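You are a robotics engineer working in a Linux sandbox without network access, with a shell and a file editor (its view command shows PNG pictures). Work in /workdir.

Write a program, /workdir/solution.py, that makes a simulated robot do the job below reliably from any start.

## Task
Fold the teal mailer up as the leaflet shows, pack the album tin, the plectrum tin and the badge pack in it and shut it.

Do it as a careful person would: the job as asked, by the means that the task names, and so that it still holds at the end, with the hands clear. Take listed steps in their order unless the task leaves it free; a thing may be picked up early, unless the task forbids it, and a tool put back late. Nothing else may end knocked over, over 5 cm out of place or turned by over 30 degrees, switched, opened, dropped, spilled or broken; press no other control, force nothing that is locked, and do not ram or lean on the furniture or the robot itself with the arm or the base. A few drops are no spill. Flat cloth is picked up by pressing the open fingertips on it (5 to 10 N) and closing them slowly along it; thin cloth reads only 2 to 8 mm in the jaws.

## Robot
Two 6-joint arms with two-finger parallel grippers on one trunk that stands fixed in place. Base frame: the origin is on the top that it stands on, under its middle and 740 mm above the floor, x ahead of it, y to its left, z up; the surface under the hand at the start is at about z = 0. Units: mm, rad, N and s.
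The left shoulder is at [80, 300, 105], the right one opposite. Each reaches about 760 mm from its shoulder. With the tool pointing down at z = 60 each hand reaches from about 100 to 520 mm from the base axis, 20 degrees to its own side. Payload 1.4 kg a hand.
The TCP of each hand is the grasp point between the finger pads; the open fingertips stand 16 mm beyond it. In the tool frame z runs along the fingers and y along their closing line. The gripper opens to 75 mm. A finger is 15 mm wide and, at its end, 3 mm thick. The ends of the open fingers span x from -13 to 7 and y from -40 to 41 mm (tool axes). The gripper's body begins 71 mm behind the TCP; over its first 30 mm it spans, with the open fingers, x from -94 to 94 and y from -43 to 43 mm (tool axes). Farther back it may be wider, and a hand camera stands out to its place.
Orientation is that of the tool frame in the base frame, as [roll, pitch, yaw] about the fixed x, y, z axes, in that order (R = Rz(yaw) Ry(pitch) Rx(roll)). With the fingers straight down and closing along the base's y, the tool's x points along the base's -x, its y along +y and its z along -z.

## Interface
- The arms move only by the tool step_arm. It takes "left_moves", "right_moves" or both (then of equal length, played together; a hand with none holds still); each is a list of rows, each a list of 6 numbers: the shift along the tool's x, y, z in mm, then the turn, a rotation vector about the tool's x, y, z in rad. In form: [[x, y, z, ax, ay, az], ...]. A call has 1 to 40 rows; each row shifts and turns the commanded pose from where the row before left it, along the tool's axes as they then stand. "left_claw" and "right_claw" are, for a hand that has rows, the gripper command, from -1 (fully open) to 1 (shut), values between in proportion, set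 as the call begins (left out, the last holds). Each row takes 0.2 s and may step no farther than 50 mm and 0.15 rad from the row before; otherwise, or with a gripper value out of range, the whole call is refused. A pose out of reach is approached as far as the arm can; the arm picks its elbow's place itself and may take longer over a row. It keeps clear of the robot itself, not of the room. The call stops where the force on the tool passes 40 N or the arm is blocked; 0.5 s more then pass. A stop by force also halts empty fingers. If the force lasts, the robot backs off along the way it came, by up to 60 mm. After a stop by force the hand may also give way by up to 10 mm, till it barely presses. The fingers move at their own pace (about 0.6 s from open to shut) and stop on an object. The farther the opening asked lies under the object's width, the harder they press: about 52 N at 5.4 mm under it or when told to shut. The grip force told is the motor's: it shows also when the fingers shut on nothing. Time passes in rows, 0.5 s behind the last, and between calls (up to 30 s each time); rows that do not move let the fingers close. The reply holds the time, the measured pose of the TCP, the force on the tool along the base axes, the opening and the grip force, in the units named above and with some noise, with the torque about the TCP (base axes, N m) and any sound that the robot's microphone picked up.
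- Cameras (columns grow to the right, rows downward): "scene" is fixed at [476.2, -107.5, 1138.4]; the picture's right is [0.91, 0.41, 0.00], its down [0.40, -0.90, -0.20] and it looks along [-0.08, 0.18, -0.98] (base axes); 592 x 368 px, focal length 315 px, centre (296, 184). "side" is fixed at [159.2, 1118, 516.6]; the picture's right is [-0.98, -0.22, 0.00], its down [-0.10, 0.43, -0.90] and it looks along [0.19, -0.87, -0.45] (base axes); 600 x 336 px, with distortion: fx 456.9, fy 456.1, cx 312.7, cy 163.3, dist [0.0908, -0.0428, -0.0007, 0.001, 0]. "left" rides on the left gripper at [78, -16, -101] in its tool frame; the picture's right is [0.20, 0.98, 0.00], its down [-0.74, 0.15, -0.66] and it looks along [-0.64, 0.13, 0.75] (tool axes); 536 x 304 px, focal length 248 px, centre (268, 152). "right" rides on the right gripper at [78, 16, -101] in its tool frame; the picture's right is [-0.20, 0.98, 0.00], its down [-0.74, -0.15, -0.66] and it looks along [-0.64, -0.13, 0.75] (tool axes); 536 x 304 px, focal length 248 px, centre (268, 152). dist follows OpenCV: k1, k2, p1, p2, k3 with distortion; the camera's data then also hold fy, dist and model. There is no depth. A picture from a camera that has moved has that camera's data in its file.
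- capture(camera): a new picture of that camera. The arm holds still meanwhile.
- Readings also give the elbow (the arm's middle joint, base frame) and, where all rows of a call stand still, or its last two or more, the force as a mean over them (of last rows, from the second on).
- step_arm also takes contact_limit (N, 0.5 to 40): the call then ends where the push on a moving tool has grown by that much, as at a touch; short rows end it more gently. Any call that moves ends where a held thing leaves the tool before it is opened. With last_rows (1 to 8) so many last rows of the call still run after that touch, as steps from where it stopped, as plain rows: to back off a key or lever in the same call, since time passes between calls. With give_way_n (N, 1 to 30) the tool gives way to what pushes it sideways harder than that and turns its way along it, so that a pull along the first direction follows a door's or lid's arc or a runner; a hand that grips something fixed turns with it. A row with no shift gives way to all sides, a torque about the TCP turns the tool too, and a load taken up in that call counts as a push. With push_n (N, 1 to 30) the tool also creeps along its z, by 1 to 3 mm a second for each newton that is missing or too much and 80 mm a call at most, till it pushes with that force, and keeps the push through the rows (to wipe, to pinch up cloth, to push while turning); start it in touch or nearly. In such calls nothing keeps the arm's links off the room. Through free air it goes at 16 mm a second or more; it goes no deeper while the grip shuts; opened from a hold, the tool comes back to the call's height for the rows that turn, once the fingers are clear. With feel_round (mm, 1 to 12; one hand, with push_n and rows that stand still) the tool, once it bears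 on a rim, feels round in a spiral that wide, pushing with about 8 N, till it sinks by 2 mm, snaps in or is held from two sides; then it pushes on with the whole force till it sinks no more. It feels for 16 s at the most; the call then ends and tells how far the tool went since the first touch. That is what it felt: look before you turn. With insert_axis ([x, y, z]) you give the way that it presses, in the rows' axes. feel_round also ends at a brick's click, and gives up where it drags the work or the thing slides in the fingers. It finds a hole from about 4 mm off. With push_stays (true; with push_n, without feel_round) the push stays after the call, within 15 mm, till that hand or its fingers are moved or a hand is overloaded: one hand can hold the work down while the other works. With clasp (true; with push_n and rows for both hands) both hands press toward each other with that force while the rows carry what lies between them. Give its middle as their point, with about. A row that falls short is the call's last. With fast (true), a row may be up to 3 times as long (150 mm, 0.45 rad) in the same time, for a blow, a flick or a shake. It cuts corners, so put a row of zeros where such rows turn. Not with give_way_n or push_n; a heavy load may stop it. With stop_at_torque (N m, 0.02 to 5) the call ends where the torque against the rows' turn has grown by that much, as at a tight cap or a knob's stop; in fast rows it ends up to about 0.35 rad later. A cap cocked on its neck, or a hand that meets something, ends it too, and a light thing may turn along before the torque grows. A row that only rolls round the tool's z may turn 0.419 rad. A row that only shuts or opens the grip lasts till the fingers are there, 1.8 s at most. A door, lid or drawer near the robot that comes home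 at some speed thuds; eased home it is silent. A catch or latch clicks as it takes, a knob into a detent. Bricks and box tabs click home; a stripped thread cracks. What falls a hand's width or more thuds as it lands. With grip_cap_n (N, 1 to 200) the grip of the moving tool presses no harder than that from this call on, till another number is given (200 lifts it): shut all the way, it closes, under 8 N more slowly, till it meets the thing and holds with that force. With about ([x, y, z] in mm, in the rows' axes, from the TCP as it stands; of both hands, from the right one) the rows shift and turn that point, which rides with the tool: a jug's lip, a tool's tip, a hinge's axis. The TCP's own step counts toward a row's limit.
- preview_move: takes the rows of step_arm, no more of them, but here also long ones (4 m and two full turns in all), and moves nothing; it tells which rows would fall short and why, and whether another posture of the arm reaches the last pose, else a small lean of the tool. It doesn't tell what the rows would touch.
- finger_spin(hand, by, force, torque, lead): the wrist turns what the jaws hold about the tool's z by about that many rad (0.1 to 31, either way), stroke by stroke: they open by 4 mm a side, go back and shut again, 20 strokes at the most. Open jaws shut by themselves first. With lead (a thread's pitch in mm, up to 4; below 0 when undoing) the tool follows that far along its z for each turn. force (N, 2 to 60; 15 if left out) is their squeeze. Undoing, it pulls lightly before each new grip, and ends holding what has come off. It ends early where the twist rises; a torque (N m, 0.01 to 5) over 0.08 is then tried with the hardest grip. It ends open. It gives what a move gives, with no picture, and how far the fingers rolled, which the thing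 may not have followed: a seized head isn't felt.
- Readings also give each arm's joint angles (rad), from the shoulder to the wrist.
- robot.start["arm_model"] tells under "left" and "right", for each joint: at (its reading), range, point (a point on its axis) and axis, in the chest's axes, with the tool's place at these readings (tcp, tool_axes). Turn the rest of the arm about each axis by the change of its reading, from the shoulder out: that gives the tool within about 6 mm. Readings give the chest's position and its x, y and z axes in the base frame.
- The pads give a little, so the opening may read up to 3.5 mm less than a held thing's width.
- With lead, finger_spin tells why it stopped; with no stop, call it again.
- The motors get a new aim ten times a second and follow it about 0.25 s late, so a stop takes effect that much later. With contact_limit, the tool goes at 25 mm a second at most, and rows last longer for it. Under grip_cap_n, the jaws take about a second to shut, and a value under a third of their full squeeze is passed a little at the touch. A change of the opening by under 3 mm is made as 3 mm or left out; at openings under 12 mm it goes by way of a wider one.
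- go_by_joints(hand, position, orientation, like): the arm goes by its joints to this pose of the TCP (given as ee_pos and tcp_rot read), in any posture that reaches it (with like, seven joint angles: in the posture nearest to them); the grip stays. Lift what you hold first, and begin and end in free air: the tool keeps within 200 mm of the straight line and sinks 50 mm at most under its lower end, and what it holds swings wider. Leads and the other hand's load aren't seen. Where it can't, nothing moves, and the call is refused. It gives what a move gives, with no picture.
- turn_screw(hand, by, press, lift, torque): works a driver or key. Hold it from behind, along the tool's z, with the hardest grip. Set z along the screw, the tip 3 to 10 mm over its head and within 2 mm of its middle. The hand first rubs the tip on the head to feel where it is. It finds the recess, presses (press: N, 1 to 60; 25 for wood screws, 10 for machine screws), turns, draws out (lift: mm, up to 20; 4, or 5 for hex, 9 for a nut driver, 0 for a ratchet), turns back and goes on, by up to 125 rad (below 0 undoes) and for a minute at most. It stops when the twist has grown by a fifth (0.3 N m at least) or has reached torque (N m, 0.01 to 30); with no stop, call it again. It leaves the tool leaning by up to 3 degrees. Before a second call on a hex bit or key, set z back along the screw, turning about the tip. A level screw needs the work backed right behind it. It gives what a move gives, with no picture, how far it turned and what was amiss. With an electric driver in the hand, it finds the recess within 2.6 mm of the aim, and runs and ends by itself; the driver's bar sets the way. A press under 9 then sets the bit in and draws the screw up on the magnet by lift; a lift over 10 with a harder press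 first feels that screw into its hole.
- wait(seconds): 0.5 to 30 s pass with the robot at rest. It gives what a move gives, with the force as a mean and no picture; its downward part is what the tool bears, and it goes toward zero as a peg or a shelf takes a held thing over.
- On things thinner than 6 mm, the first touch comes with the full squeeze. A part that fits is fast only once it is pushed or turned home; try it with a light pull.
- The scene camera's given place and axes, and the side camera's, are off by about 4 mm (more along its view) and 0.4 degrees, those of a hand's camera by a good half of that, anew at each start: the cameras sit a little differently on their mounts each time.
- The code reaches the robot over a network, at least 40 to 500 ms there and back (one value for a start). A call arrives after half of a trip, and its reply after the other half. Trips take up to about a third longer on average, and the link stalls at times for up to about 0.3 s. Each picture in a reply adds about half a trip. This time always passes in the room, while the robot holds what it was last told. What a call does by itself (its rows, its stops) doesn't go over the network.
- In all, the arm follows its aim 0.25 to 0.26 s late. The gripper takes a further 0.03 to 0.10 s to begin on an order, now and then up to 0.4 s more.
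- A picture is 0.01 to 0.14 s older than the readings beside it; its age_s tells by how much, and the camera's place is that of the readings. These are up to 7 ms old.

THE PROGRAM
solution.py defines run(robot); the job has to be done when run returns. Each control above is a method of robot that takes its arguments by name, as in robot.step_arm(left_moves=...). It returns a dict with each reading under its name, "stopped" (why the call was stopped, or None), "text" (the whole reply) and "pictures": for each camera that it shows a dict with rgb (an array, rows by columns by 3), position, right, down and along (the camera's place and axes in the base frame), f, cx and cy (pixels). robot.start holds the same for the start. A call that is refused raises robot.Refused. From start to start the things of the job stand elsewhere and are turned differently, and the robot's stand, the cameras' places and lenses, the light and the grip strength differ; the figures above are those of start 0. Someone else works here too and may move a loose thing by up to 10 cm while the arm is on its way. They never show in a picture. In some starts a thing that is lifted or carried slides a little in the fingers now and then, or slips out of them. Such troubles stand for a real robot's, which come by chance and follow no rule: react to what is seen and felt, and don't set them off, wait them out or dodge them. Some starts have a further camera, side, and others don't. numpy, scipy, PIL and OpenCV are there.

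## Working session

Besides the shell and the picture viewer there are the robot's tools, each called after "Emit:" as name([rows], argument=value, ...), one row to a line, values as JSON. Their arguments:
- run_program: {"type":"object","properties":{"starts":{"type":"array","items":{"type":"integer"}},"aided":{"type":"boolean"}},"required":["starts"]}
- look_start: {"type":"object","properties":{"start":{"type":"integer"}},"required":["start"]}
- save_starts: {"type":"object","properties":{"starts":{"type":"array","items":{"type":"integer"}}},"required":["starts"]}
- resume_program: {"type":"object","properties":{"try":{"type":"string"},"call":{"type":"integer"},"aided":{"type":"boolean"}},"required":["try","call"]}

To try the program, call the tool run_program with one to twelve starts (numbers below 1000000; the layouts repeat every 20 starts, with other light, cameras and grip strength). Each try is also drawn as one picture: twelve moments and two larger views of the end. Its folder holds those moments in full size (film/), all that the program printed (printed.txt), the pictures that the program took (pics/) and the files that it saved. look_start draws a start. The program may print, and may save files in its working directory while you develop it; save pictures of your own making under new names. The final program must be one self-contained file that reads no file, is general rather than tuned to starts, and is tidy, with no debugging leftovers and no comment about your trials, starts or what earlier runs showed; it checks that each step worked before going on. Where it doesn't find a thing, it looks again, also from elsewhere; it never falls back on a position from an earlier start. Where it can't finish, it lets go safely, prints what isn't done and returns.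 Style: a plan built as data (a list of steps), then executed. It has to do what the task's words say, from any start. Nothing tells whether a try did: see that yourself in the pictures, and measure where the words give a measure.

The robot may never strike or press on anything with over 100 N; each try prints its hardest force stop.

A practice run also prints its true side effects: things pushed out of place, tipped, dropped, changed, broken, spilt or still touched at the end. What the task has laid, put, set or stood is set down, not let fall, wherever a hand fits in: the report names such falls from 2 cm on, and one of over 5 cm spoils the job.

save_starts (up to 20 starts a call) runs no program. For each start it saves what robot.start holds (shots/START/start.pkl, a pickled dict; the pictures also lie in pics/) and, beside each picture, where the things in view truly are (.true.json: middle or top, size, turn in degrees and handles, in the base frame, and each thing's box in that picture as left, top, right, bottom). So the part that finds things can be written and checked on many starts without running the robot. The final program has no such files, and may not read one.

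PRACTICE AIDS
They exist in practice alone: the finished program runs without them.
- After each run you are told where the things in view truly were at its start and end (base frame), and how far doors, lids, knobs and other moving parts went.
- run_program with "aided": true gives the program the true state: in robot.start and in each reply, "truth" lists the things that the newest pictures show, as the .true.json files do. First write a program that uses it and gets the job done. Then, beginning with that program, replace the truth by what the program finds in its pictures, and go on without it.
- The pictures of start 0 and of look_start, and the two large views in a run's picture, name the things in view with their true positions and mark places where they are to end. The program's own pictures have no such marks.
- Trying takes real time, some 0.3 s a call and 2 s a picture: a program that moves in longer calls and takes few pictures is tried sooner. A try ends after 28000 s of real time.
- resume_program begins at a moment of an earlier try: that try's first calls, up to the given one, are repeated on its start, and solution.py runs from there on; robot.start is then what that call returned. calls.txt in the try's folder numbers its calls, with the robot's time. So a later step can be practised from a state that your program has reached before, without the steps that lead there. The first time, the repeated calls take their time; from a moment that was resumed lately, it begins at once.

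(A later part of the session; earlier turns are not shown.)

```bash
cd /workdir && cat src/e_motion.py
```

```text
# ---------------------------------------------------------------- moving and looking

# The tool is to have these axes and its point (tool frame) is to be at place, pushing with push.
Aim = namedtuple('Aim', 'place axes point push', defaults=(TIP, np.zeros(3)))
# A thing in the hand: its centre and axes in the tool frame, and balls that stand for it.
Held = namedtuple('Held', 'name centre axes balls')
CLEARANCE = 18
NEAR_ENOUGH = 45               # by so much the hand's far end may miss an aim
SHORT_TABLE = 586              # no more table than this is counted on before its far edge is seen


def fixtures(far):
    """The trunk, the wall at the table's far edge, the furniture behind the robot, and the corner of the leaflet."""
    trunk = Slab([(52 * cs(a)[0], 52 * cs(a)[1]) for a in range(0, 360, 45)], 2400)
    room = [rect(far + 4, 900, -900, 900), [(-70, -900), (-85, -250), (-150, 900), (-600, 0)]]
    solids = [(slab, np.eye(3), np.zeros(3)) for slab in [trunk] + [Slab(outline, 2400) for outline in room]]
    for x, y in ((475, 185), (min(far - 200, 475), 355)):
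        solids.append((Slab([(x, 0), (900, 0), (900, 285), (x + 140, 285)], 600), rx(90), (y + 300) * Y))
    return solids


def upright(camera, forward=0, sideways=0):
    """Fingers down with the camera toward that bearing, then pointed forward, away from the camera, and sideways."""
    return rz(camera + 180) @ ry(180) @ rx(-sideways) @ ry(-forward)


def leaning(toward, tilt, camera):
    """Fingers down with the camera toward that bearing, then pointed by tilt toward a level direction."""
    return turned(np.cross(unit(toward), Z) * np.radians(tilt)) @ upright(camera)


def inward(hand, down, back, roll):
    """Fingers pointing at the mailer from the hand's side, and down and back by these angles.
    At roll 0 the camera is toward the mailer's front, at roll 90 it is below."""
    side = SIDE[hand]
    z = vec(-side * cs(down)[0] * cs(back)[0], cs(down)[0] * cs(back)[1], -cs(down)[1])
    x = vec(-side * cs(back)[1], -cs(back)[0], 0) * cs(roll)[0] + unit(z * z[2] - Z) * cs(roll)[1]
    return np.column_stack([x, np.cross(z, x), z])


class Hand:
    """One arm: what it was last told, and what it holds."""

    def __init__(self, name, start):
        self.name = name
        self.arm = Arm(start['arm_model'][name], vec(*start['chest position']))
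        self.drift = np.zeros(6)          # the way each joint last went, -1 to 1
        self.opening, self.item, self.pinch = start[name + '_gripper_width'], None, None
        self.clicks = 0
        self.take_over(start)
        self.adrift = False               # whether the robot's command may differ from the one reckoned here
        self.lens = Camera(name, start['pictures'][name])
        (p, R), (place, axes) = self.command, self.lens.told
        self.mount = (place - p) @ R, R.T @ axes
        self.trail = []                   # postures since it was last in free air

    def read_joints(self, readings):
        return np.array(readings[self.name + '_joint angles'])[JOINTS]

    def take_over(self, readings):
        """The robot has made the measured pose its command."""
        self.q, self.load = self.read_joints(readings), np.zeros(6)
        self.command = (np.array(readings[self.name + '_ee_pos'], float),
                        Rotation.from_euler('xyz', readings[self.name + '_tcp_rot']).as_matrix())

    def row(self, q, load, lead):
        """The next row for step_arm. The command goes beyond q by the load's due and, with lead, by the friction's."""
        self.drift = np.clip(self.drift + (q + load - self.q - self.load) / .004, -1, 1)
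        self.q, self.load = q, load
        self.trail.append(q)
        beyond = q + load + lead * (FRICTION + BACKLASH) * self.drift
        (p0, R0), (p, R) = self.command, self.arm.pose(np.clip(beyond, *(self.arm.range + (.02, -.02)).T))
        shift, turn = (p - p0) @ R0, rotvec(R0.T @ R)
        share = 1 / max(1, np.linalg.norm(shift) / 49, np.linalg.norm(turn) / .148)
        self.command = p0 + R0 @ shift * share, R0 @ turned(turn * share)
        self.sent.append((q, load, self.command))
        return (np.r_[shift, turn] * share).tolist()

    def rows(self, track, lead):
        self.sent = [(self.q, self.load, self.command)]
        return [self.row(q, load, lead) for q, load in track]

    def wind_back(self, row, text):
        """The call ended with this row; the reply's text tells by how much this hand fell short in it."""
        short = re.search(self.name + r' hand out of reach.*?short by ([\d.]+) mm and ([\d.]+) rad', text)
        (q0, load0, (p0, R0)), (q, load, (p, R)) = self.sent[row - 1:row + 1]
        turn, missing = rotvec(R0.T @ R), vec(*short.groups()) if short else np.zeros(2)
        done = np.maximum(1 - missing / (apart(p, p0) + .1, np.linalg.norm(turn) + .001), 0)
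        self.q, self.load = q0 + (q - q0) * done.mean(), load0 + (load - load0) * done.mean()
        self.command = p0 + (p - p0) * done[0], R0 @ turned(turn * done[1])

    def balls(self, opening=None):
        """Balls for the hand, on the way to a coming opening too, and for what it carries."""
        opening = self.opening if opening is None else opening
        balls = [hand_balls(self.name, width) for width in np.unique(np.linspace(self.opening, opening, 3))]
        return np.vstack(balls + ([self.item.balls] if self.item else []))


class Rig:
    """The robot with all that is known about its work."""

    def __init__(self, robot):
        self.robot, self.readings = robot, robot.start
        self.hands = {name: Hand(name, robot.start) for name in HANDS}
        self.belief = Belief({name: hand.arm for name, hand in self.hands.items()})
        self.items, self.packed = {}, []
        self.blocked = []                 # places where the held thing could not be set down
        self.far, self.fixtures = None, fixtures(SHORT_TABLE)
        self.dice = np.random.default_rng(0)
        self.bound(self.stand(View('scene', robot.start['pictures']['scene']), {}))

    # ---- what is known

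    def bound(self, view):
        """Notes the table's far edge, if the view shows it."""
        self.far = far_edge(view)
        self.fixtures = fixtures(self.far or SHORT_TABLE)

    def angle(self, crease):
        return self.belief.mean[self.belief.index(crease)]

    def frame(self):
        return self.belief.mean[:3] * (1, 1, 0), rz(self.belief.mean[5])

    def at(self, place, axes, point=TIP, push=(0, 0, 0)):
        """An aim given in the mailer's frame."""
        origin, R = self.frame()
        return Aim(origin + R @ vec(*place), R @ axes, vec(*point), R @ vec(*push))

    def tip(self, hand, point=TIP):
        """Where a point of the tool is in the room."""
        p, R = self.belief.arm(hand).pose(self.hands[hand].read_joints(self.readings))
        return p + R @ point

    def local(self, place):
        origin, R = self.frame()
        return (place - origin) @ R

    def width(self, hand):
        return self.readings[hand + '_gripper_width']

    def balls(self, hand, q=None):
        q = self.hands[hand].read_joints(self.readings) if q is None else q
        return self.belief.arm(hand).balls(q, self.hands[hand].balls())

    def room(self, hand, opening=None, without=None, table=True):
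        """A function that tells for a posture how far the arm is from everything.
        The other arm counts twice: where it truly is, and where the robot, which keeps clear of it, takes it to be."""
        arm, own, other = self.belief.arm(hand), self.hands[hand].balls(opening), self.hands[OTHER[hand]]
        card = [slab for slab in self.belief.mailer().slabs if table or slab[1][2, 2] < .99]
        solids = Solids(card + [item.slab() for name, item in self.items.items() if name != without] + self.fixtures)
        (true, other_radii), (told, _) = self.balls(other.name), other.arm.balls(other.q + other.load, other.balls())

        def clearance(q):
            centres, radii = arm.balls(q, own)
            count, upper, both = len(own), slice(len(own), len(own) + 4), radii[:, None] + other_radii
            between = (cdist(centres, true) - both).min() - 5
            if between < 70:
                between = min(between, (cdist(self.hands[hand].arm.balls(q, own)[0], told) - both).min() - 12)
            return min(between, (solids.distance(centres) - radii).min(),
                       (centres[:, 2] - radii).min() if table else np.inf,
                       (cdist(centres[:count], centres[upper]) - radii[:count, None] - radii[upper]).min() - 5,
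                       (apart(centres[:count], arm.base + 45 * Z) - radii[:count] - 60).min())
        return clearance

    # ---- moving

    def play(self, tracks, opening=None, cap=None, rest=0, lead=True):
        """Sends each hand's postures, given as (joint angles, allowance for the load).
        It goes on, a few times, after a row that falls short or card that slides in the fingers."""
        count = max(map(len, tracks.values())) + rest
        tracks = {self.hands[hand]: (track + [track[-1]] * count)[:count] for hand, track in tracks.items()}
        options = {} if cap is None else {'grip_cap_n': cap}
        if opening is not None:
            for hand in tracks:
                options[hand.name + '_claw'], hand.opening = float(1 - 2 * min(opening, OPEN) / OPEN), opening
        first, patience = 0, 3
        while first < count:
            moves = {hand.name + '_moves': hand.rows(track[first:first + 40], lead) for hand, track in tracks.items()}
            self.readings = self.robot.step_arm(**moves, **options)
            text, stopped = self.readings['text'], self.readings['stopped']
            for hand in tracks:
                hand.clicks += sum(line.count('click') for line in text.splitlines() if line.startswith('heard'))
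            if not stopped and 'out of reach' not in text:
                first += 40
                continue
            row, patience = re.search(r'row (\d+)', text), patience - 1
            for hand in tracks:
                hand.adrift = True
                if row and not stopped:
                    hand.wind_back(int(row[1]), text)
                else:
                    hand.take_over(self.readings)
            if stopped and 'held thing' in stopped and any(hand.item for hand in tracks):
                raise Slip(stopped)
            if stopped and 'held thing' not in stopped:
                raise Bump(stopped)
            if not row or not patience or 'other arm' in text:
                raise Trouble(stopped or 'the arm fell short')
            first = min(first + int(row[1]), count - 1)

    def settle(self, hand):
        """In free air, tells the robot outright the pose that the rows were meant to add up to."""
        own = self.hands[hand]
        if own.adrift or np.abs(own.read_joints(self.readings) - own.q).max() > .04:
            with contextlib.suppress(self.robot.Refused):
                self.readings = self.robot.go_by_joints(
                    hand=hand, position=own.command[0].tolist(), like=list(self.readings[hand + '_joint angles']),
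                    orientation=Rotation.from_matrix(own.command[1]).as_euler('xyz').tolist())
                own.adrift = False

    def track(self, hand, aims, step):
        """Postures along straight lines through the aims."""
        arm, q, load, track = self.belief.arm(hand), self.hands[hand].q, self.hands[hand].load, []
        for aim in aims:
            (p0, R0), load0 = arm.pose(q), load
            q1, miss = arm.solve(aim.place, aim.axes, q, point=aim.point)
            if miss > NEAR_ENOUGH:
                raise Trouble(f'the {hand} hand cannot reach {aim.place.round()}')
            load = aim.push @ arm.jacobian(q1, aim.place)[:3] / 1000 / STIFFNESS
            (a, A), (b, B), (p1, R1) = arm.pose(q + load0), arm.pose(q1 + load), arm.pose(q1)
            count = int(max(apart(a, b) / step, np.linalg.norm(rotvec(A.T @ B)) / .12)) + 1
            turn = rotvec(R0.T @ R1)
            for share in np.arange(1, count + 1) / count:
                q = arm.solve(p0 + (p1 - p0) * share, R0 @ turned(turn * share), q)[0]
                track.append((q, load0 + (load - load0) * share))
        return track

    def move(self, hand, aims, step=15, **options):
        self.play({hand: self.track(hand, aims, step)}, **options)

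    def move_both(self, aims, step=15, **options):
        self.play({hand: self.track(hand, aims[hand], step) for hand in HANDS}, **options)

    def grip(self, hand, opening, cap=200, rows=3):
        self.play({hand: [(self.hands[hand].q, self.hands[hand].load)] * rows}, opening, cap)

    def posture(self, hand, aim):
        arm = self.belief.arm(hand)
        return min(arm.solve(aim.place, aim.axes, self.hands[hand].q, 15, aim.point),
                   arm.posture(aim.place, aim.axes, aim.point), key=lambda found: round(found[1]))

    def route(self, hand, goal, opening):
        """Postures that lead to the goal through free air: two random trees are grown till they meet,
        and the way through them is drawn taut."""
        clearance, arm, start = self.room(hand, opening), self.hands[hand].arm, self.hands[hand].q
        ends = [(q, clearance(q)) for q in (start, goal)]

        def span(a, b):
            return np.linalg.norm((a - b) * LEVERS)

        def free(a, b, least=CLEARANCE):
            shares = self.dice.permutation(np.linspace(0, 1, int(span(a, b) / 12) + 2)[1:])
            return all(clearance(q) > min(least, *(room - 3 + .12 * span(q, end) for end, room in ends))
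                       for q in a + shares[:, None] * (b - a))
        trees, path = ([[start]], [[goal]]), [start, goal] if free(start, goal) else None
        for count in range(2500):
            if path:
                break
            mine, theirs = trees[count % 2], trees[1 - count % 2]
            branch = mine[self.dice.integers(len(mine))]
            q = branch[-1] + self.dice.normal(size=6) * self.dice.uniform(10, 70) / LEVERS
            if arm.margin(q) > .08 and abs(q[4] - np.pi / 2) < 1.3 and free(branch[-1], q):
                mine.append(branch + [q])
                nearest = min(theirs, key=lambda other: span(other[-1], q))
                if free(q, nearest[-1]):
                    path = (mine[-1] + nearest[::-1])[::1 if count % 2 == 0 else -1]
        if not path:
            raise Trouble(f'the {hand} hand finds no free way')
        short = [start]
        while len(path) > 1:
            path = path[next(i for i in range(len(path) - 1, 0, -1) if i == 1 or free(path[0], path[i])):]
            short.append(path[0])
        for _, i, share in itertools.product(range(3), range(1, len(short) - 1), (.5, .25)):
            q = short[i] + share * ((short[i - 1] + short[i + 1]) / 2 - short[i])
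            if free(short[i - 1], q, 1.5 * CLEARANCE) and free(q, short[i + 1], 1.5 * CLEARANCE):
                short[i] = q
        return short

    def journey(self, hand, goal, opening=None):
        """Goes to a posture through free air."""
        other = self.hands[OTHER[hand]]
        if self.room(hand, opening)(goal) < 4 and not (other.pinch or other.item or other.load.any()):
            self.go_home(other.name)
        if self.room(hand, opening)(goal) < -4:
            raise Trouble(f'there is no room for the {hand} hand')
        arm, path, track = self.hands[hand].arm, self.route(hand, goal, opening), []
        for a, b in zip(path, path[1:]):
            poses = [arm.pose(q) for q in np.linspace(a, b, 7)]
            pace = max(max(apart(p, p1) / 34, np.linalg.norm(rotvec(R.T @ R1)) / .13)
                       for (p, R), (p1, R1) in zip(poses, poses[1:]))
            track += [(q, np.zeros(6)) for q in np.linspace(a, b, int(6 * pace) + 2)[1:]]
            track += track[-1:]
        clearance = self.room(hand, opening)
        if opening not in (None, self.hands[hand].opening) and clearance(path[0]) < 8:
            clear = next((i for i, (q, _) in enumerate(track) if clearance(q) > 12), len(track) - 1)
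            self.play({hand: track[:clear + 1]})
            track = track[clear:]
        self.play({hand: track}, opening)
        self.settle(hand)
        self.hands[hand].trail = [goal]

    def travel(self, hand, aim, opening=None):
        goal, miss = self.posture(hand, aim)
        if miss > NEAR_ENOUGH:
            raise Trouble(f'the {hand} hand cannot reach {aim.place.round()}')
        self.journey(hand, goal, opening)

    def go_home(self, hand):
        home = Aim(vec(265, -443 * SIDE[hand], 150), upright(180 - 35 * SIDE[hand], 10))
        self.travel(hand, home, None if self.hands[hand].item else OPEN)

    def back_out(self, hand):
        """Goes back the way it came until it is clear."""
        trail, clearance, track = self.hands[hand].trail, self.room(hand), []
        if clearance(self.hands[hand].q) < 8 or self.hands[hand].load.any():
            nearest = min(range(len(trail)), key=lambda i: apart(trail[i], self.hands[hand].q) - i * 1e-4, default=-1)
            for q in trail[:nearest + 1][::-1]:
                track.append((q, np.zeros(6)))
                if clearance(q) > 12:
                    break
        if track:
            self.play({hand: track})

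    # ---- looking

    def stand(self, camera, postures):
        """Tells a camera how the arms stand."""
        centres, radii = zip(*(self.balls(hand, postures.get(hand)) for hand in HANDS))
        camera.balls = np.vstack(centres), np.concatenate(radii)
        if camera.name in HANDS:
            hand = self.hands[camera.name]
            q = postures.get(camera.name, hand.read_joints(self.readings))
            camera.joints = q, q - BACKLASH * hand.drift
        self.belief.aim(camera, self.belief.mean)
        return camera

    def picture(self, name):
        return self.stand(View(name, self.robot.capture(camera=name)['pictures'][name]), {})

    def vantage(self, hand, target, wanted, clear=25):
        """Goes to where the hand's camera will tell most about the wanted entries of the belief, if it can."""
        own, arm, clearance, choices = self.hands[hand], self.belief.arm(hand), self.room(hand), []
        balls, homeward = own.balls(), np.degrees(np.arctan2(*(arm.base - target)[1::-1]))
        for _ in range(400):
            R = upright(homeward + self.dice.uniform(-100, 100), self.dice.uniform(-20, 55), self.dice.uniform(-30, 30))
            sight = R @ own.mount[1] @ unit([self.dice.uniform(-.5, .5), self.dice.uniform(-.45, -.1), 1])
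            place = target - sight * self.dice.uniform(170, 360) - R @ own.mount[0]
            if (place[2] + balls[:, :3] @ R[2] - balls[:, 3]).min() < clear or apart(place, arm.base) > 640:
                continue
            q, miss = arm.posture(place, R)
            if miss < 1 and arm.margin(q) > .2 and abs(q[4] - np.pi / 2) < 1.2 and clearance(q) > clear:
                camera, (p, R) = copy.copy(own.lens), own.arm.pose(q)
                camera.told = p + R @ own.mount[0], R @ own.mount[1]
                gain = self.belief.gain(self.stand(camera, {hand: q}), wanted)
                choices.append((gain - np.linalg.norm((q - own.q) * LEVERS) / 1000, q))
                if len(choices) == 20:
                    break
        if choices:
            self.journey(hand, max(choices, key=lambda choice: choice[0])[1])
        return bool(choices)

    def glance(self, hand, watch=None):
        """Looks from where the hand is and from above. Seeks the mailer anew if it is not where it was."""
        views = [self.picture(hand), self.picture('scene')]
        if self.belief.absorb(views, watch):
            return True
        before = self.belief.mean.copy(), self.belief.cov.copy()
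        self.belief.search(views[1], 130, 42)
        if self.belief.absorb(views, watch):
            return True
        self.belief.mean, self.belief.cov = before
        return False

    def inspect(self, hand, watch=None, slip=3, also=None):
        """Finds the mailer and the angles of the watched creases, within the range given for each.
        An angle that is not as expected has to be seen twice. The creases in also, and those that don't fit
        the pictures, are watched as well, but not insisted on."""
        belief, needed, fitted = self.belief, set(watch or ()), False
        watch, guesses = (watch or {}) | (also or {}), {crease: [self.angle(crease)] for crease in CREASES}
        belief.loosen(slip)
        for count in range(6):
            belief.expect({crease: guesses[crease][-1] for crease in watch}, 10)
            panels = [belief.mailer().slabs[list(PANELS).index(name)] for name in watch or ['floor']]
            target = np.mean([R @ panel.corners.mean(0) + t for panel, R, t in panels], 0)
            if not count or self.vantage(hand, target, [0, 1, 5] + [belief.index(crease) for crease in watch]):
                fitted = self.glance(hand, watch)
                for crease in filter(belief.sure_of, list(watch) if fitted else ()):
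                    if np.abs(np.subtract(guesses[crease], self.angle(crease))).min() < 9:
                        del watch[crease]
                    guesses[crease].append(self.angle(crease))
                for crease in belief.misfits() if count < 3 else ():
                    watch.setdefault(crease, (max(self.angle(crease) - 90, -50), min(self.angle(crease) + 40, 120)))
            if fitted and not (watch if count < 3 else needed & set(watch)):
                return belief.expect({crease: guesses[crease][-1] for crease in watch}, 6)
        raise Trouble('the cameras do not make out the ' + ' and the '.join(needed & set(watch) or ['mailer']))

    def approach(self, hand, opening, *where):
        """Travels to a pose in the mailer's frame and makes sure that the mailer is still there."""
        for _ in range(3):
            aim = self.at(*where)
            self.travel(hand, aim, opening)
            self.inspect(hand, slip=1)
            if apart(self.tip(hand, aim.point), self.at(*where).place) < 12:
                return
        raise Trouble('the mailer does not stay put')
```

```bash
cd /workdir && ./L 066_start74 40 84; cat tmp/st.py; cat tmp/stub.py
```

```text
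40 put_in_row>set_down  r[-259,538,4] e[2,1,-1] F[0,-1,1] 
41 set_down>grip  r[-260,538,4] e[2,1,0] F[-1,-1,2] w60.1/0 
42 put_in_row  r[-230,540,89] e[0,0,-1] F[1,1,-3] 
45 take_aim>travel  r[-96,418,93] e[1,0,0] F[-3,1,0] w75.0/0 
47 pick  r[-83,424,5] e[2,1,1] F[0,-3,2] w75.0/0 
48 pick>grip  r[-82,424,4] e[3,1,0] F[0,0,4] w55.0/49 
49 pick  r[-85,425,45] e[0,2,-1] F[-1,-1,-3] 
51 put_in_row>travel  r[-144,549,41] e[0,1,-1] F[3,-2,-2] 
52 put_in_row>set_down  r[-142,549,5] e[1,1,0] F[0,0,1] 
53 set_down>grip  r[-141,549,4] e[2,1,0] F[-2,-1,1] w68.0/0 
54 put_in_row  r[-152,546,92] e[0,0,-2] F[2,0,-3] 
55 ## slide the mailer into place t=96  @185,136,0,175 13:57
55    STROKE [[-148.0, -59.0], [81.0, 241.0]] 0 [[[331.0, 184.0], [499.0, 43.0]], [[77.0, -95.0], [245.0, -236.0]]]
56 stroke>travel  l[-164,-75,36] e[1,1,1] F[-3,1,1] w0.0/39 
57 stroke>travel  r[100,257,36] e[-1,2,1] F[-2,0,1] w0.0/35 
59   LOOK left d[-6,1,0.2]
60 stroke  l[-163,-75,-1] e[2,2,3] F[1,-1,9] r[102,257,3] e[1,2,7] F[-1,2,12] 
61 stroke  l[-153,-64,-1] e[-1,0,0] F[-4,-3,5] r[94,256,3] e[8,12,0] F[4,5,6] NEAR:rcam-pole7 
62 stroke  l[-166,-67,1] e[166,-130,2] F[1,1,1] r[81,256,4] e[174,-114,1] F[0,-1,0] NEAR:rcam-pole4  @198,137,0,176 stops so far: 1, the hardest at 40 N stopped in row 3 (left hand): the force on the tool passed its limit at 40 N 
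63 stroke  l[-169,-75,45] e[5,1,-4] F[-1,1,-1] r[95,251,51] e[-6,-4,-2] F[0,0,-3]  stops so far: 1, the hardest at 40 N
66   LOOK right d[-7,2,0.1]
66    STROKE [[-50.0, -131.5], [-50.0, 313.0]] 0 [[[250.0, 267.0], [404.0, 125.0]], [[219.0, -177.0], [374.0, -319.0]]]
67 stroke>travel  l[-47,-156,34] e[3,-1,-1] F[-2,1,0] w0.0/0  stops so far: 1, the hardest at 40 N
68    CALL go_by_joints left
69 stroke>travel  r[-54,336,34] e[-4,-1,-1] F[3,0,-1] w0.0/34  stops so far: 1, the hardest at 40 N
70    CALL go_by_joints right
72   LOOK left d[-7,1,0.0]
73 stroke  l[-48,-158,-3] e[1,-2,1] F[0,0,8] r[-50,340,1] e[0,3,5] F[1,0,10]  stops so far: 1, the hardest at 40 N
74 stroke  l[-47,-153,-3] e[3,-15,0] F[1,-8,6] r[-51,337,1] e[-1,18,0] F[-2,9,7]  stops so far: 1, the hardest at 40 N
75 stroke  l[-184,-10,-4] e[30,-2,-1] F[9,-7,6] r[-181,422,-1] e[34,-27,-1] F[10,-4,4]  @224,64,0,155 stops so far: 1, the hardest at 40 N
76 stroke  l[-203,-40,44] e[1,1,-2] F[3,0,-2] r[-193,437,48] e[1,0,-2] F[-1,0,-2]  stops so far: 1, the hardest at 40 N
79   LOOK right d[-8,2,0.0]
79 !! Trying to slide the mailer into place: the hands cannot get at the mailer.
81 !! Trying to slide the mailer into place: the hands cannot get at the mailer.
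83 !! Trying to slide the mailer into place: the hands cannot get at the mailer.
83 ## END t=140 cpu=14  @224,64,0,155
import sys,glob; sys.path.insert(0,'/workdir')
from dbg import *
def state(run,what):
    x=[x for x in pickle.load(open((glob.glob(f'/workdir/runs/{run}/states.pkl')+glob.glob(f'/workdir/runs/{run}_*/states.pkl'))[0],'rb')) if x['what'].startswith(what)][-1]
    rig=Rig.__new__(Rig); rig.__dict__.update(x['rig']); return rig,x['true']
import sys; sys.path.insert(0,'/workdir')
import dev
def run(robot): dev.go(robot,src='063_',tries=3)
```

```bash
cd /workdir && ls runs | tail -15; ls runs/066_start74* runs/066_start74*/film; cat dev.py | head -150
```

```text
065_start69
065_start70
065_start71
066_start61
066_start68
066_start69
066_start70
066_start72
066_start73
066_start74
066_start75
066_start76
066_start77
066_start78
066_start79
runs/066_start74:
calls.txt
film
film.png
log.txt
looks
pics
printed.txt
solution.py
states.pkl

runs/066_start74/film:
00_0s.png
01_11s.png
02_30s.png
03_46s.png
04_57s.png
05_71s.png
06_82s.png
07_96s.png
08_111s.png
09_119s.png
10_131s.png
11_140s.png
"""dev harness: logs truth beside belief, saves state at step starts, resumes."""
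import os
os.environ['OMP_NUM_THREADS']=os.environ['OPENBLAS_NUM_THREADS']='1'
import sys,glob,time,traceback,inspect as _insp
import core
from dbg import *
cv2.setNumThreads(1)
try:
    import threadpoolctl; threadpoolctl.threadpool_limits(1)
except Exception: pass
class Spy:
    def __init__(s,robot): s.r=robot; s.start=robot.start; s.n=0; s.true=None; s.T={}; s.t=robot.start['t']; s.f=open('log.txt','a',buffering=1); s.rig=None; s.Refused=robot.Refused; s.lastang={}; s.take(robot.start)
    def take(s,r):
        s.t=r.get('t',s.t)
        if 'truth' in r:
            s.true=true_mailer(r['truth'],s.true); s.T.update({t['name']:t for t in r['truth']})
    def log(s,*a): print(s.n,*a,file=s.f)
    def angs(s,changed=True):
        if s.true is None: return ''
        A={k:round(v) for k,v in s.true.angles.items()}; o=' '.join(f'{SHORT[k]}={v}' for k,v in A.items() if (abs(v-s.lastang.get(k,0))>=2 if changed else abs(v)>1))
        pose=(*s.true.place.round(),round(s.true.yaw))
        if not changed or np.abs(np.subtract(pose,s.lastang.get('pose',(0,0,0,0)))).max()>=2: o+=' @%d,%d,%d,%d'%pose; s.lastang['pose']=pose
        s.lastang.update({k:v for k,v in A.items() if abs(v-s.lastang.get(k,0))>=2}); return o
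    def where(s):
        return '>'.join(f.function for f in _insp.stack(0)[::-1] if f.filename.endswith('core.py') and f.function not in ('perform','play','move','go','both','move_both','journey','push','<lambda>','glance','picture'))
    def step_arm(s,**k):
        r=s.r.step_arm(**k); s.n+=1; s.take(r); rig=s.rig; o=''
        for h in HANDS:
            if h+'_moves' in k:
                H=rig.hands[h]; A=rig.belief.arm(h); p,R=A.pose(H.read_joints(r)); p1,R1=A.pose(H.q); M=rig.frame()[1]
                f=lambda v:','.join('%.0f'%x for x in v)
                o+=f" {h[0]}[{f(rig.local(p+R@TIP))}] e[{f((p+R@TIP-p1-R1@TIP)@M)}] F[{f(np.array(r[h+'_wrist_force'])@M)}]"+(f" w{r[h+'_gripper_width']:.1f}/{r[h+'_gripper_force']:.0f}" if h+'_claw' in k or 'grip_cap_n' in k else '')
        g=cmd_gap(rig)
        if g<15: o+=' GAP%.0f'%g
        o+=near(rig,{h:len(k[h+'_moves']) for h in HANDS if h+'_moves' in k})
        ex=[l for l in r['text'].split('\n') if not l.startswith(('t:','left_','right_','chest','left joints','right joints'))]
        s.log(s.where().split('>',1)[-1][-34:],o,s.angs(),*ex); return r
    def capture(s,**k):
        r=s.r.capture(**k); s.n+=1; s.take(r); return r
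    def __getattr__(s,n):
        def f(**k): r=getattr(s.r,n)(**k); s.n+=1; s.take(r); s.log('   CALL',n,k.get('hand')); return r
        return f
_absorb=Belief.absorb; SPY=None
def absorb(self,views,watch):
    pre=(self.mean.copy(),self.cov.copy()); t0=time.process_time(); ok=_absorb(self,views,watch); s=SPY; m=self.mailer(); o=''
    if s.true is not None:
        o='d[%.0f,%.0f,%.1f]'%(*(m.place-s.true.place)[:2],wrap(m.yaw-s.true.yaw))
        o+=''.join(f" {SHORT[k]}:{m.angles[k]:.0f}/{s.true.angles[k]:.0f}"+('(%d,%d/%d%s)'%(*(self.tally@SWUNG[:,CREASES.index(k)]).ravel()[[0,2,3]],'' if self.sure_of(k) else '?') if k in (watch or {}) else '') for k in CREASES if k in (watch or {}) or abs(m.angles[k]-s.true.angles[k])>5)
    s.log('  LOOK' if ok else '  MISFIT',views[0].name,o,*['~'+SHORT[k] for k in self.misfits()])
    os.makedirs('looks',exist_ok=True)
    with open(f'looks/{s.n}.pkl','wb') as f: pickle.dump(dict(views=[{k:v for k,v in x.__dict__.items() if k not in ('excess','teal','covered')} for x in views],watch=watch,pre=pre,post=self.mean.copy(),true=s.true,arms=self.arms,ok=ok),f)
    return ok
Belief.absorb=absorb
def go(robot,src=None,until=None,plan=None,tries=1):
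    global SPY
    core.TRIES=tries
    spy=SPY=Spy(robot); first=0; plan=plan or core.PLAN; saves=[]
    if robot.start['t']>0:
        cands=[x for r in ([src] if isinstance(src,str) else src) for f in glob.glob(f'/workdir/runs/{r}*/states.pkl') for x in pickle.load(open(f,'rb'))]
        x=min(cands,key=lambda x:abs(x['t']-robot.start['t'])+np.abs(np.subtract(x['rig']['readings']['left_joint angles'],robot.start['left_joint angles'])).sum()*10)
        rig=Rig.__new__(Rig); rig.__dict__.update(x['rig']); rig.robot=spy; spy.n=x['n']; spy.true=x['true']; spy.T=x['T']; first=[x['what'].startswith(p[0]) and (p[0]==x['what'] or 'tuck' in p[0]) for p in plan].index(True); [H.__dict__.setdefault('clicks',0) for H in rig.hands.values()]
    else: rig=Rig(spy)
    spy.rig=rig; summary=[]
    core.print=lambda *a:(spy.log('!!',*a,*([] if isinstance(sys.exception(),(Trouble,type(None))) else [traceback.format_exc()])),summary.append('!%d %s'%(spy.n,' '.join(map(str,a)).split(': ',1)[-1])))
    try:
        for step in plan[first:]:
            spy.n+=0
            saves.append(copy.deepcopy(dict(what=step[0],n=spy.n,t=spy.t,true=spy.true,T=spy.T,rig={k:(v if k!='readings' else {a:b for a,b in v.items() if a!='pictures'}) for k,v in rig.__dict__.items() if k!='robot'})))
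            pickle.dump(saves,open('states.pkl','wb'))
            spy.log('##',step[0],'t=%.0f'%spy.t,spy.angs(False),*(['far',rig.far] if 'aside' in step[0] else []),time.strftime('%H:%M'))
            if step[0]==until: break
            if not perform(rig,*step): summary.append('FAILED '+step[0]); break
    except Exception:
        spy.log(traceback.format_exc()); summary.append(traceback.format_exc()[-420:])
    spy.log('## END t=%.0f cpu=%.0f'%(spy.t,time.process_time()),spy.angs(False))
    print('\n'.join(x[:110] if x[0]=='!' else x for x in summary[-4:])); print(spy.n,spy.angs(False))
def explain(rig,hand,q,opening=None):
    arm,own=rig.belief.arm(hand),rig.hands[hand].balls(opening); c,r=arm.balls(q,own); o,orr=rig.balls(OTHER[hand]); n=len(own)
    D={k:(Solids([s]).distance(c)-r).min() for k,s in [*zip(PANELS,rig.belief.mailer().slabs),*((k,i.slab()) for k,i in rig.items.items()),*zip(('pole','wall','behind','leaflet','leaflet2'),rig.fixtures)]}
    D.update(table=(c[:,2]-r).min(),other=(cdist(c,o)-r[:,None]-orr).min()-5,upper=(cdist(c[:n],c[n:n+4])-r[:n,None]-r[n:n+4]).min(),column=(apart(c[:n],arm.base+45*Z)-r[:n]-60).min())
    return {k:round(v) for k,v in sorted(D.items(),key=lambda x:x[1])[:2]}
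def cmd_gap(rig):
    B=[]
    for h in HANDS:
        H=rig.hands[h]; B.append(H.arm.balls(H.arm.solve(*H.command,H.q)[0],hand_balls(h,H.opening)))
    return (cdist(B[0][0],B[1][0])-B[0][1][:,None]-B[1][1]).min()
def part(i,n): return ('fin' if i<n-19 else 'palm' if i<n-7 else 'wrist' if i<n-3 else 'cam') if i<n else 'upper' if i<n+5 else 'fore' if i<n+10 else 'J%d'%(i-n-6)
def near(rig,moved):
    best={}; n=len(hand_balls('left',0))
    for j in range(1,max(moved.values())+1):
        B={h:rig.belief.arm(h).balls(rig.hands[h].trail[-j] if h in moved and len(rig.hands[h].trail)>=j else rig.hands[h].q,hand_balls(h,rig.hands[h].opening)) for h in HANDS}
        def note(k,D,f):
            i=np.unravel_index(D.argmin(),D.shape)
            if D[i]<best.get(k,(10,))[0]: best[k]=(D[i],f(*i))
        note('o',cdist(B['left'][0],B['right'][0])-B['left'][1][:,None]-B['right'][1],lambda a,b:'l%s-r%s'%(part(a,n),part(b,n)))
        for h in moved:
            c,r=B[h]; note(h+'s',cdist(c[:n],c[n:n+4])-r[:n,None]-r[n:n+4],lambda a,b:h[0]+part(a,n)+'-own')
            for name,f in zip(('pole','wall','behind','leaf','leaf'),rig.fixtures): note(h+name,Solids([f]).distance(c)-r,lambda a:h[0]+part(a,n)+'-'+name)
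            note(h+'tab',c[n-19:,2]-r[n-19:],lambda a:h[0]+part(a+n-19,n)+'-table')
    return ''.join(' NEAR:%s%.0f'%(w,d) for d,w in best.values())
_journey=Rig.journey
def journey(rig,hand,goal,opening=None):
    e=explain(rig,hand,goal,opening)
    if min(e.values())<8: SPY.log('   TIGHT',hand,e,rig.belief.arm(hand).pose(goal)[0].round())
    return _journey(rig,hand,goal,opening)
Rig.journey=journey

_stroke=core.stroke
def stroke(rig,clasp,turn,axes):
    SPY.log('   STROKE',[c[:2].tolist() for c,o in clasp],round(turn),[core.course(rig,c,turn)[[0,-1],:2].round().tolist() for c,o in clasp])
    return _stroke(rig,clasp,turn,axes)
core.stroke=stroke
```

View /workdir/runs/066_start74/film.png

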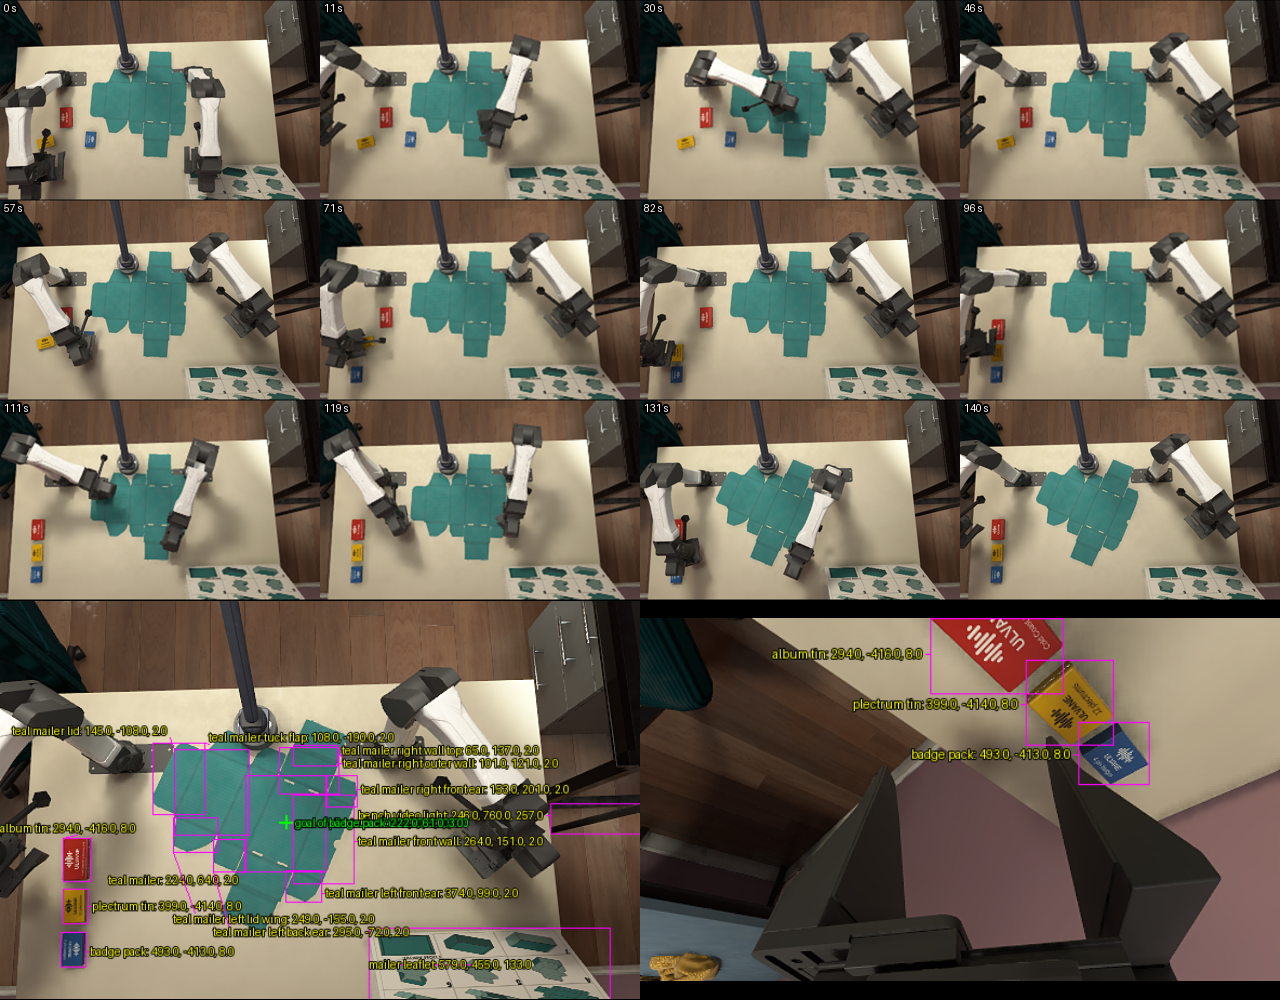

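```bash
cd /workdir && grep -n "def leaning\|def hand_balls" -A22 src/b_arm.py | head -60; sed -n 300,335p src/f_steps.py; grep -h "STROKE\|stopped" runs/066_start*/log.txt | cut -c1-200 | grep -v "stops so far.*STROKE" | head -80
```

```text
14:def hand_balls(hand, opening):
15-    """Balls (x, y, z, radius) in the tool frame that stand for the fingers, the palm and the camera."""
16-    balls = []
17-    for height, flare, radius in ((3, 5, 3.5), (11, 10, 4.5), (20, 16, 5.5), (31, 23, 7), (44, 31, 9), (60, 44, 12)):
18-        for x in np.linspace(9 - radius, -flare, 2 + height // 18):
19-            balls += [(x, s * (opening / 2 + radius - 2), 16 - height, radius) for s in (-1, 1)]
20-    balls += [(x, y, -74, 19) for x in (-78, -53, -28, -4) for y in (-29, 0, 29)]
21-    balls += [(-42, 0, z, 34) for z in (-110, -145, -180)] + [(-76, 0, -100, 22)]
22-    return np.array(balls + [(x, 16 * SIDE[hand] * x / 84, -112, r) for x, r in ((10, 14), (40, 12), (84, 23))])
23-
24-
25-class Arm:
26-    def __init__(self, model, chest):
27-        self.zero = np.array(model['at'])[JOINTS]
28-        self.range = np.array(model['range'])[JOINTS]
29-        self.points = np.array(model['point'])[JOINTS] + chest
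30-        self.axes = np.array([unit(model['axis'][i]) for i in JOINTS])
31-        self.tcp = np.array(model['tcp']) + chest
32-        self.tool = squared_up(np.array(model['tool_axes']).T)
33-        self.base = self.points[0] * (1, 1, 0)
34-
35-    def off_by(self, errors):
36-        """The same arm with its six joints' zeros, its base's place and its base's axes off."""
    return best[1]


def stroke(rig, clasp, turn, axes):
    """Cages the mailer between two fingertips that bear lightly on the table, and slides it."""
    (origin, R), hubs = rig.frame(), course(rig, HUB, turn)
    outside, inside = ({hand: course(rig, corner + gap * out, turn) for hand, (corner, out) in zip(HANDS, clasp)}
                       for gap in (24, 6))
    for hand in HANDS:
        rig.travel(hand, Aim(outside[hand][0] + 35 * Z, axes[hand]), 0)
    rig.inspect('left', slip=1)
    if apart(rig.frame()[0], origin) > 8:
        return

    def both(aims, **options):
        rig.move_both({hand: [Aim(place, axes[hand], TIP, push) for place, push in aims(hand)] for hand in HANDS},
                      **options)

    def caging(hand, squeeze=4):
        """Places on the table, with the push that presses, squeezes and overcomes the tip's friction.
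        A finger that squeezes away from its arm's base tends to rise, so it presses harder."""
        way, steps = inside[hand] + table[hand], np.diff(inside[hand], axis=0, prepend=inside[hand][:1])
        gaps, base = map(unit, inside[OTHER[hand]] - inside[hand]), rig.hands[hand].arm.base
        return [(place, squeeze * gap + 3 * step / max(np.linalg.norm(step), 4)
                 - (4 + 2.5 * max(gap @ unit(place - base), 0)) * Z) for place, gap, step in zip(way, gaps, steps)]
    with contextlib.suppress(Bump):
        both(lambda hand: [(outside[hand][0] - 4 * Z, TCP)], step=5)
    table = {hand: (rig.tip(hand)[2] - .5) * Z for hand in HANDS}
    with contextlib.suppress(Bump):
        both(lambda hand: [caging(hand, 0)[0], caging(hand)[0]], step=8)
        both(lambda hand: caging(hand)[1:], step=40, rest=1)
    reached = {hand: apart(inside[hand], rig.tip(hand)).argmin() for hand in HANDS}
    both(lambda hand: [(outside[hand][reached[hand]] + table[hand] + height * Z, TCP) for height in (2, 50)], step=15)
    index = max(reached.values())
    turn *= index / (len(hubs) - 1)
    rig.belief.lay(hubs[index] - rz(turn) @ R @ HUB, rig.belief.mean[5] + turn, 10)
53    STROKE [[148.0, 59.0], [-148.0, -59.0]] 0 [[[269.0, 268.0], [373.0, 90.0]], [[307.0, -48.0], [412.0, -226.0]]]
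64    STROKE [[81.0, 241.0], [-148.0, -59.0]] -36 [[[159.0, 98.0], [296.0, 145.0]], [[376.0, -211.0], [288.0, -232.0]]]
75    STROKE [[81.0, 241.0], [-148.0, -59.0]] -40 [[[286.0, 131.0], [423.0, 134.0]], [[300.0, -246.0], [194.0, -166.0]]]
86    STROKE [[81.0, 241.0], [-148.0, -59.0]] -12 [[[368.0, 159.0], [423.0, 134.0]], [[204.0, -182.0], [194.0, -166.0]]]
97    STROKE [[81.0, 241.0], [-148.0, -59.0]] -9 [[[380.0, 147.0], [423.0, 134.0]], [[199.0, -184.0], [194.0, -166.0]]]
108    STROKE [[-81.0, 241.0], [148.0, -59.0]] -8 [[[219.0, 115.0], [261.0, 134.0]], [[489.0, -149.0], [490.0, -166.0]]]
449 bend_tuck  r[25,-8,124] e[-0,2,4] F[1,-1,0] w45.8/4 T=114 stopped in row 2 (right hand): the held thing left the tool; the commanded pose is now the measured one
451 bend_tuck  r[25,-5,125] e[-0,1,6] F[1,0,0] w38.1/3 T=124 @341,-16,0,-85 stopped in row 2 (right hand): the held thing left the tool; the commanded pose is now the measured one
53    STROKE [[50.0, 313.0], [50.0, -131.5]] 0 [[[260.0, 475.0], [344.0, 210.0]], [[324.0, 35.0], [408.0, -230.0]]]
64    STROKE [[81.0, 241.0], [-148.0, -59.0]] 0 [[[336.0, 189.0], [414.0, 134.0]], [[105.0, -109.0], [183.0, -165.0]]]
53    STROKE [[-81.0, 241.0], [148.0, -59.0]] 0 [[[324.0, 276.0], [272.0, 138.0]], [[535.0, -37.0], [483.0, -175.0]]]
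64    STROKE [[-81.0, 241.0], [148.0, -59.0]] 12 [[[308.0, 189.0], [261.0, 134.0]], [[468.0, -152.0], [490.0, -166.0]]]
53    STROKE [[81.0, 241.0], [-148.0, -59.0]] 0 [[[324.0, 336.0], [356.0, 150.0]], [[207.0, -23.0], [239.0, -209.0]]]
64    STROKE [[81.0, 241.0], [-148.0, -59.0]] -22 [[[345.0, 162.0], [423.0, 134.0]], [[243.0, -202.0], [194.0, -166.0]]]
53    STROKE [[-148.0, 59.0], [148.0, -59.0]] 0 [[[63.0, 128.0], [195.0, -40.0]], [[352.0, -6.0], [484.0, -174.0]]]
60 stroke  l[-33,-28,1] e[-22,70,4] F[-2,1,1] r[268,-179,9] e[-26,45,7] F[1,1,1]  @346,-65,0,-5 stops so far: 1, the hardest at 40 N stopped in row 19 (left hand): the force on the tool passed its lim
64    STROKE [[-148.0, 59.0], [148.0, -59.0]] 5 [[[195.0, 5.0], [194.0, -48.0]], [[481.0, -136.0], [490.0, -166.0]]]
77    STROKE [[-81.0, 241.0], [148.0, -59.0]] 5 [[[276.0, 180.0], [261.0, 134.0]], [[481.0, -137.0], [490.0, -166.0]]]
88    STROKE [[-81.0, 241.0], [148.0, -59.0]] 3 [[[276.0, 166.0], [261.0, 134.0]], [[487.0, -147.0], [490.0, -166.0]]]
99    STROKE [[-148.0, 59.0], [148.0, -59.0]] 3 [[[198.0, -12.0], [194.0, -48.0]], [[486.0, -147.0], [490.0, -166.0]]]
110    STROKE [[81.0, 241.0], [-148.0, -59.0]] 3 [[[437.0, 156.0], [423.0, 134.0]], [[191.0, -130.0], [194.0, -166.0]]]
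479 bend_tuck  r[24,-7,125] e[-1,0,7] F[1,0,-0] w37.3/3 T=122 stops so far: 1, the hardest at 40 N stopped in row 2 (right hand): the held thing left the tool; the commanded pose is now the measured o
61    STROKE [[-148.0, -59.0], [148.0, 59.0]] 0 [[[291.0, 254.0], [375.0, 127.0]], [[155.0, -34.0], [238.0, -161.0]]]
72    STROKE [[-148.0, -59.0], [148.0, 59.0]] 46 [[[371.0, 139.0], [238.0, 98.0]], [[225.0, -144.0], [342.0, -203.0]]]
83    STROKE [[-148.0, -59.0], [148.0, 59.0]] 53 [[[242.0, 115.0], [164.0, -4.0]], [[275.0, -202.0], [437.0, -169.0]]]
94    STROKE [[-148.0, 59.0], [148.0, -59.0]] 36 [[[288.0, 90.0], [226.0, 38.0]], [[268.0, -228.0], [397.0, -232.0]]]
105    STROKE [[-81.0, 241.0], [148.0, -59.0]] 55 [[[433.0, 132.0], [261.0, 134.0]], [[321.0, -228.0], [490.0, -166.0]]]
116    STROKE [[-148.0, 59.0], [148.0, -59.0]] 4 [[[182.0, -11.0], [194.0, -48.0]], [[469.0, -150.0], [490.0, -166.0]]]
127    STROKE [[-81.0, 241.0], [148.0, -59.0]] 4 [[[262.0, 166.0], [261.0, 134.0]], [[468.0, -150.0], [490.0, -166.0]]]
138    STROKE [[81.0, 241.0], [-148.0, -59.0]] 4 [[[423.0, 154.0], [423.0, 134.0]], [[173.0, -129.0], [194.0, -166.0]]]
55    STROKE [[-148.0, -59.0], [81.0, 241.0]] 0 [[[331.0, 184.0], [499.0, 43.0]], [[77.0, -95.0], [245.0, -236.0]]]
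62 stroke  l[-166,-67,1] e[166,-130,2] F[1,1,1] r[81,256,4] e[174,-114,1] F[-0,-1,0] NEAR:rcam-pole4  @198,137,0,176 stops so far: 1, the hardest at 40 N stopped in row 3 (left hand): the force on the
66    STROKE [[-50.0, -131.5], [-50.0, 313.0]] 0 [[[250.0, 267.0], [404.0, 125.0]], [[219.0, -177.0], [374.0, -319.0]]]
61    STROKE [[81.0, 241.0], [-148.0, -59.0]] 0 [[[268.0, 262.0], [292.0, 144.0]], [[268.0, -116.0], [292.0, -233.0]]]
72    STROKE [[81.0, 241.0], [-148.0, -59.0]] -39 [[[285.0, 168.0], [423.0, 134.0]], [[292.0, -209.0], [194.0, -166.0]]]
83    STROKE [[81.0, 241.0], [-148.0, -59.0]] -9 [[[376.0, 159.0], [423.0, 134.0]], [[197.0, -173.0], [194.0, -166.0]]]
94    STROKE [[-81.0, 241.0], [148.0, -59.0]] -8 [[[218.0, 129.0], [261.0, 134.0]], [[488.0, -134.0], [490.0, -166.0]]]
53    STROKE [[81.0, 241.0], [-148.0, -59.0]] 0 [[[402.0, 370.0], [381.0, 147.0]], [[243.0, 28.0], [221.0, -195.0]]]
64    STROKE [[81.0, 241.0], [-148.0, -59.0]] -13 [[[375.0, 147.0], [423.0, 134.0]], [[220.0, -197.0], [194.0, -166.0]]]
75    STROKE [[-81.0, 241.0], [148.0, -59.0]] -11 [[[223.0, 117.0], [261.0, 134.0]], [[505.0, -134.0], [490.0, -166.0]]]
411 bend_tuck  r[27,-5,122] e[2,2,4] F[2,-1,1] w37.4/4 T=128 stopped in row 2 (right hand): the held thing left the tool; the commanded pose is now the measured one
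53    STROKE [[-148.0, -59.0], [148.0, 59.0]] 0 [[[268.0, 257.0], [245.0, 103.0]], [[359.0, -49.0], [335.0, -203.0]]]
64    STROKE [[-148.0, 59.0], [148.0, -59.0]] 48 [[[369.0, 105.0], [248.0, 60.0]], [[220.0, -177.0], [358.0, -239.0]]]
75    STROKE [[-148.0, 59.0], [148.0, -59.0]] 61 [[[284.0, 105.0], [194.0, -48.0]], [[327.0, -211.0], [490.0, -166.0]]]
86    STROKE [[-81.0, 241.0], [148.0, -59.0]] 21 [[[318.0, 192.0], [261.0, 134.0]], [[426.0, -170.0], [490.0, -166.0]]]
97    STROKE [[-81.0, 241.0], [148.0, -59.0]] 5 [[[281.0, 160.0], [261.0, 134.0]], [[484.0, -158.0], [490.0, -166.0]]]
426 bend_tuck  r[26,-8,123] e[1,1,3] F[1,-1,0] w45.3/3 T=118 stopped in row 2 (right hand): the held thing left the tool; the commanded pose is now the measured one
428 bend_tuck  r[26,-5,122] e[1,2,3] F[0,-0,1] w39.7/1 T=128 stopped in row 2 (right hand): the held thing left the tool; the commanded pose is now the measured one
429 bend_tuck  r[26,-4,122] e[1,2,3] F[1,0,1] w39.0/2  stopped in row 1 (right hand): the held thing left the tool; the commanded pose is now the measured one
56    STROKE [[-50.0, -131.5], [-50.0, 313.0]] 0 [[[343.0, 311.0], [394.0, 128.0]], [[337.0, -133.0], [389.0, -317.0]]]
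67    STROKE [[148.0, -59.0], [-81.0, 241.0]] -59 [[[174.0, 69.0], [368.0, 128.0]], [[393.0, -238.0], [215.0, -217.0]]]
78    STROKE [[148.0, -59.0], [-148.0, 59.0]] -42 [[[337.0, 169.0], [468.0, 80.0]], [[415.0, -140.0], [319.0, -201.0]]]
89    STROKE [[148.0, 59.0], [-148.0, -59.0]] -48 [[[319.0, 117.0], [436.0, 60.0]], [[468.0, -165.0], [326.0, -239.0]]]
100    STROKE [[81.0, 241.0], [-148.0, -59.0]] -59 [[[183.0, 115.0], [423.0, 134.0]], [[325.0, -234.0], [194.0, -166.0]]]
111    STROKE [[81.0, 241.0], [-148.0, -59.0]] -9 [[[381.0, 158.0], [423.0, 134.0]], [[202.0, -175.0], [194.0, -166.0]]]
53    STROKE [[-148.0, -59.0], [148.0, 59.0]] 0 [[[273.0, 290.0], [303.0, 126.0]], [[256.0, -28.0], [286.0, -192.0]]]
64    STROKE [[-148.0, -59.0], [148.0, 59.0]] 56 [[[293.0, 140.0], [167.0, 6.0]], [[289.0, -178.0], [430.0, -174.0]]]
75    STROKE [[-148.0, 59.0], [148.0, -59.0]] 40 [[[316.0, 112.0], [233.0, 45.0]], [[253.0, -200.0], [384.0, -235.0]]]
86    STROKE [[-148.0, 59.0], [148.0, -59.0]] 56 [[[262.0, 103.0], [194.0, -48.0]], [[327.0, -209.0], [490.0, -166.0]]]
97    STROKE [[-81.0, 241.0], [148.0, -59.0]] 15 [[[284.0, 180.0], [261.0, 134.0]], [[430.0, -168.0], [490.0, -166.0]]]
```

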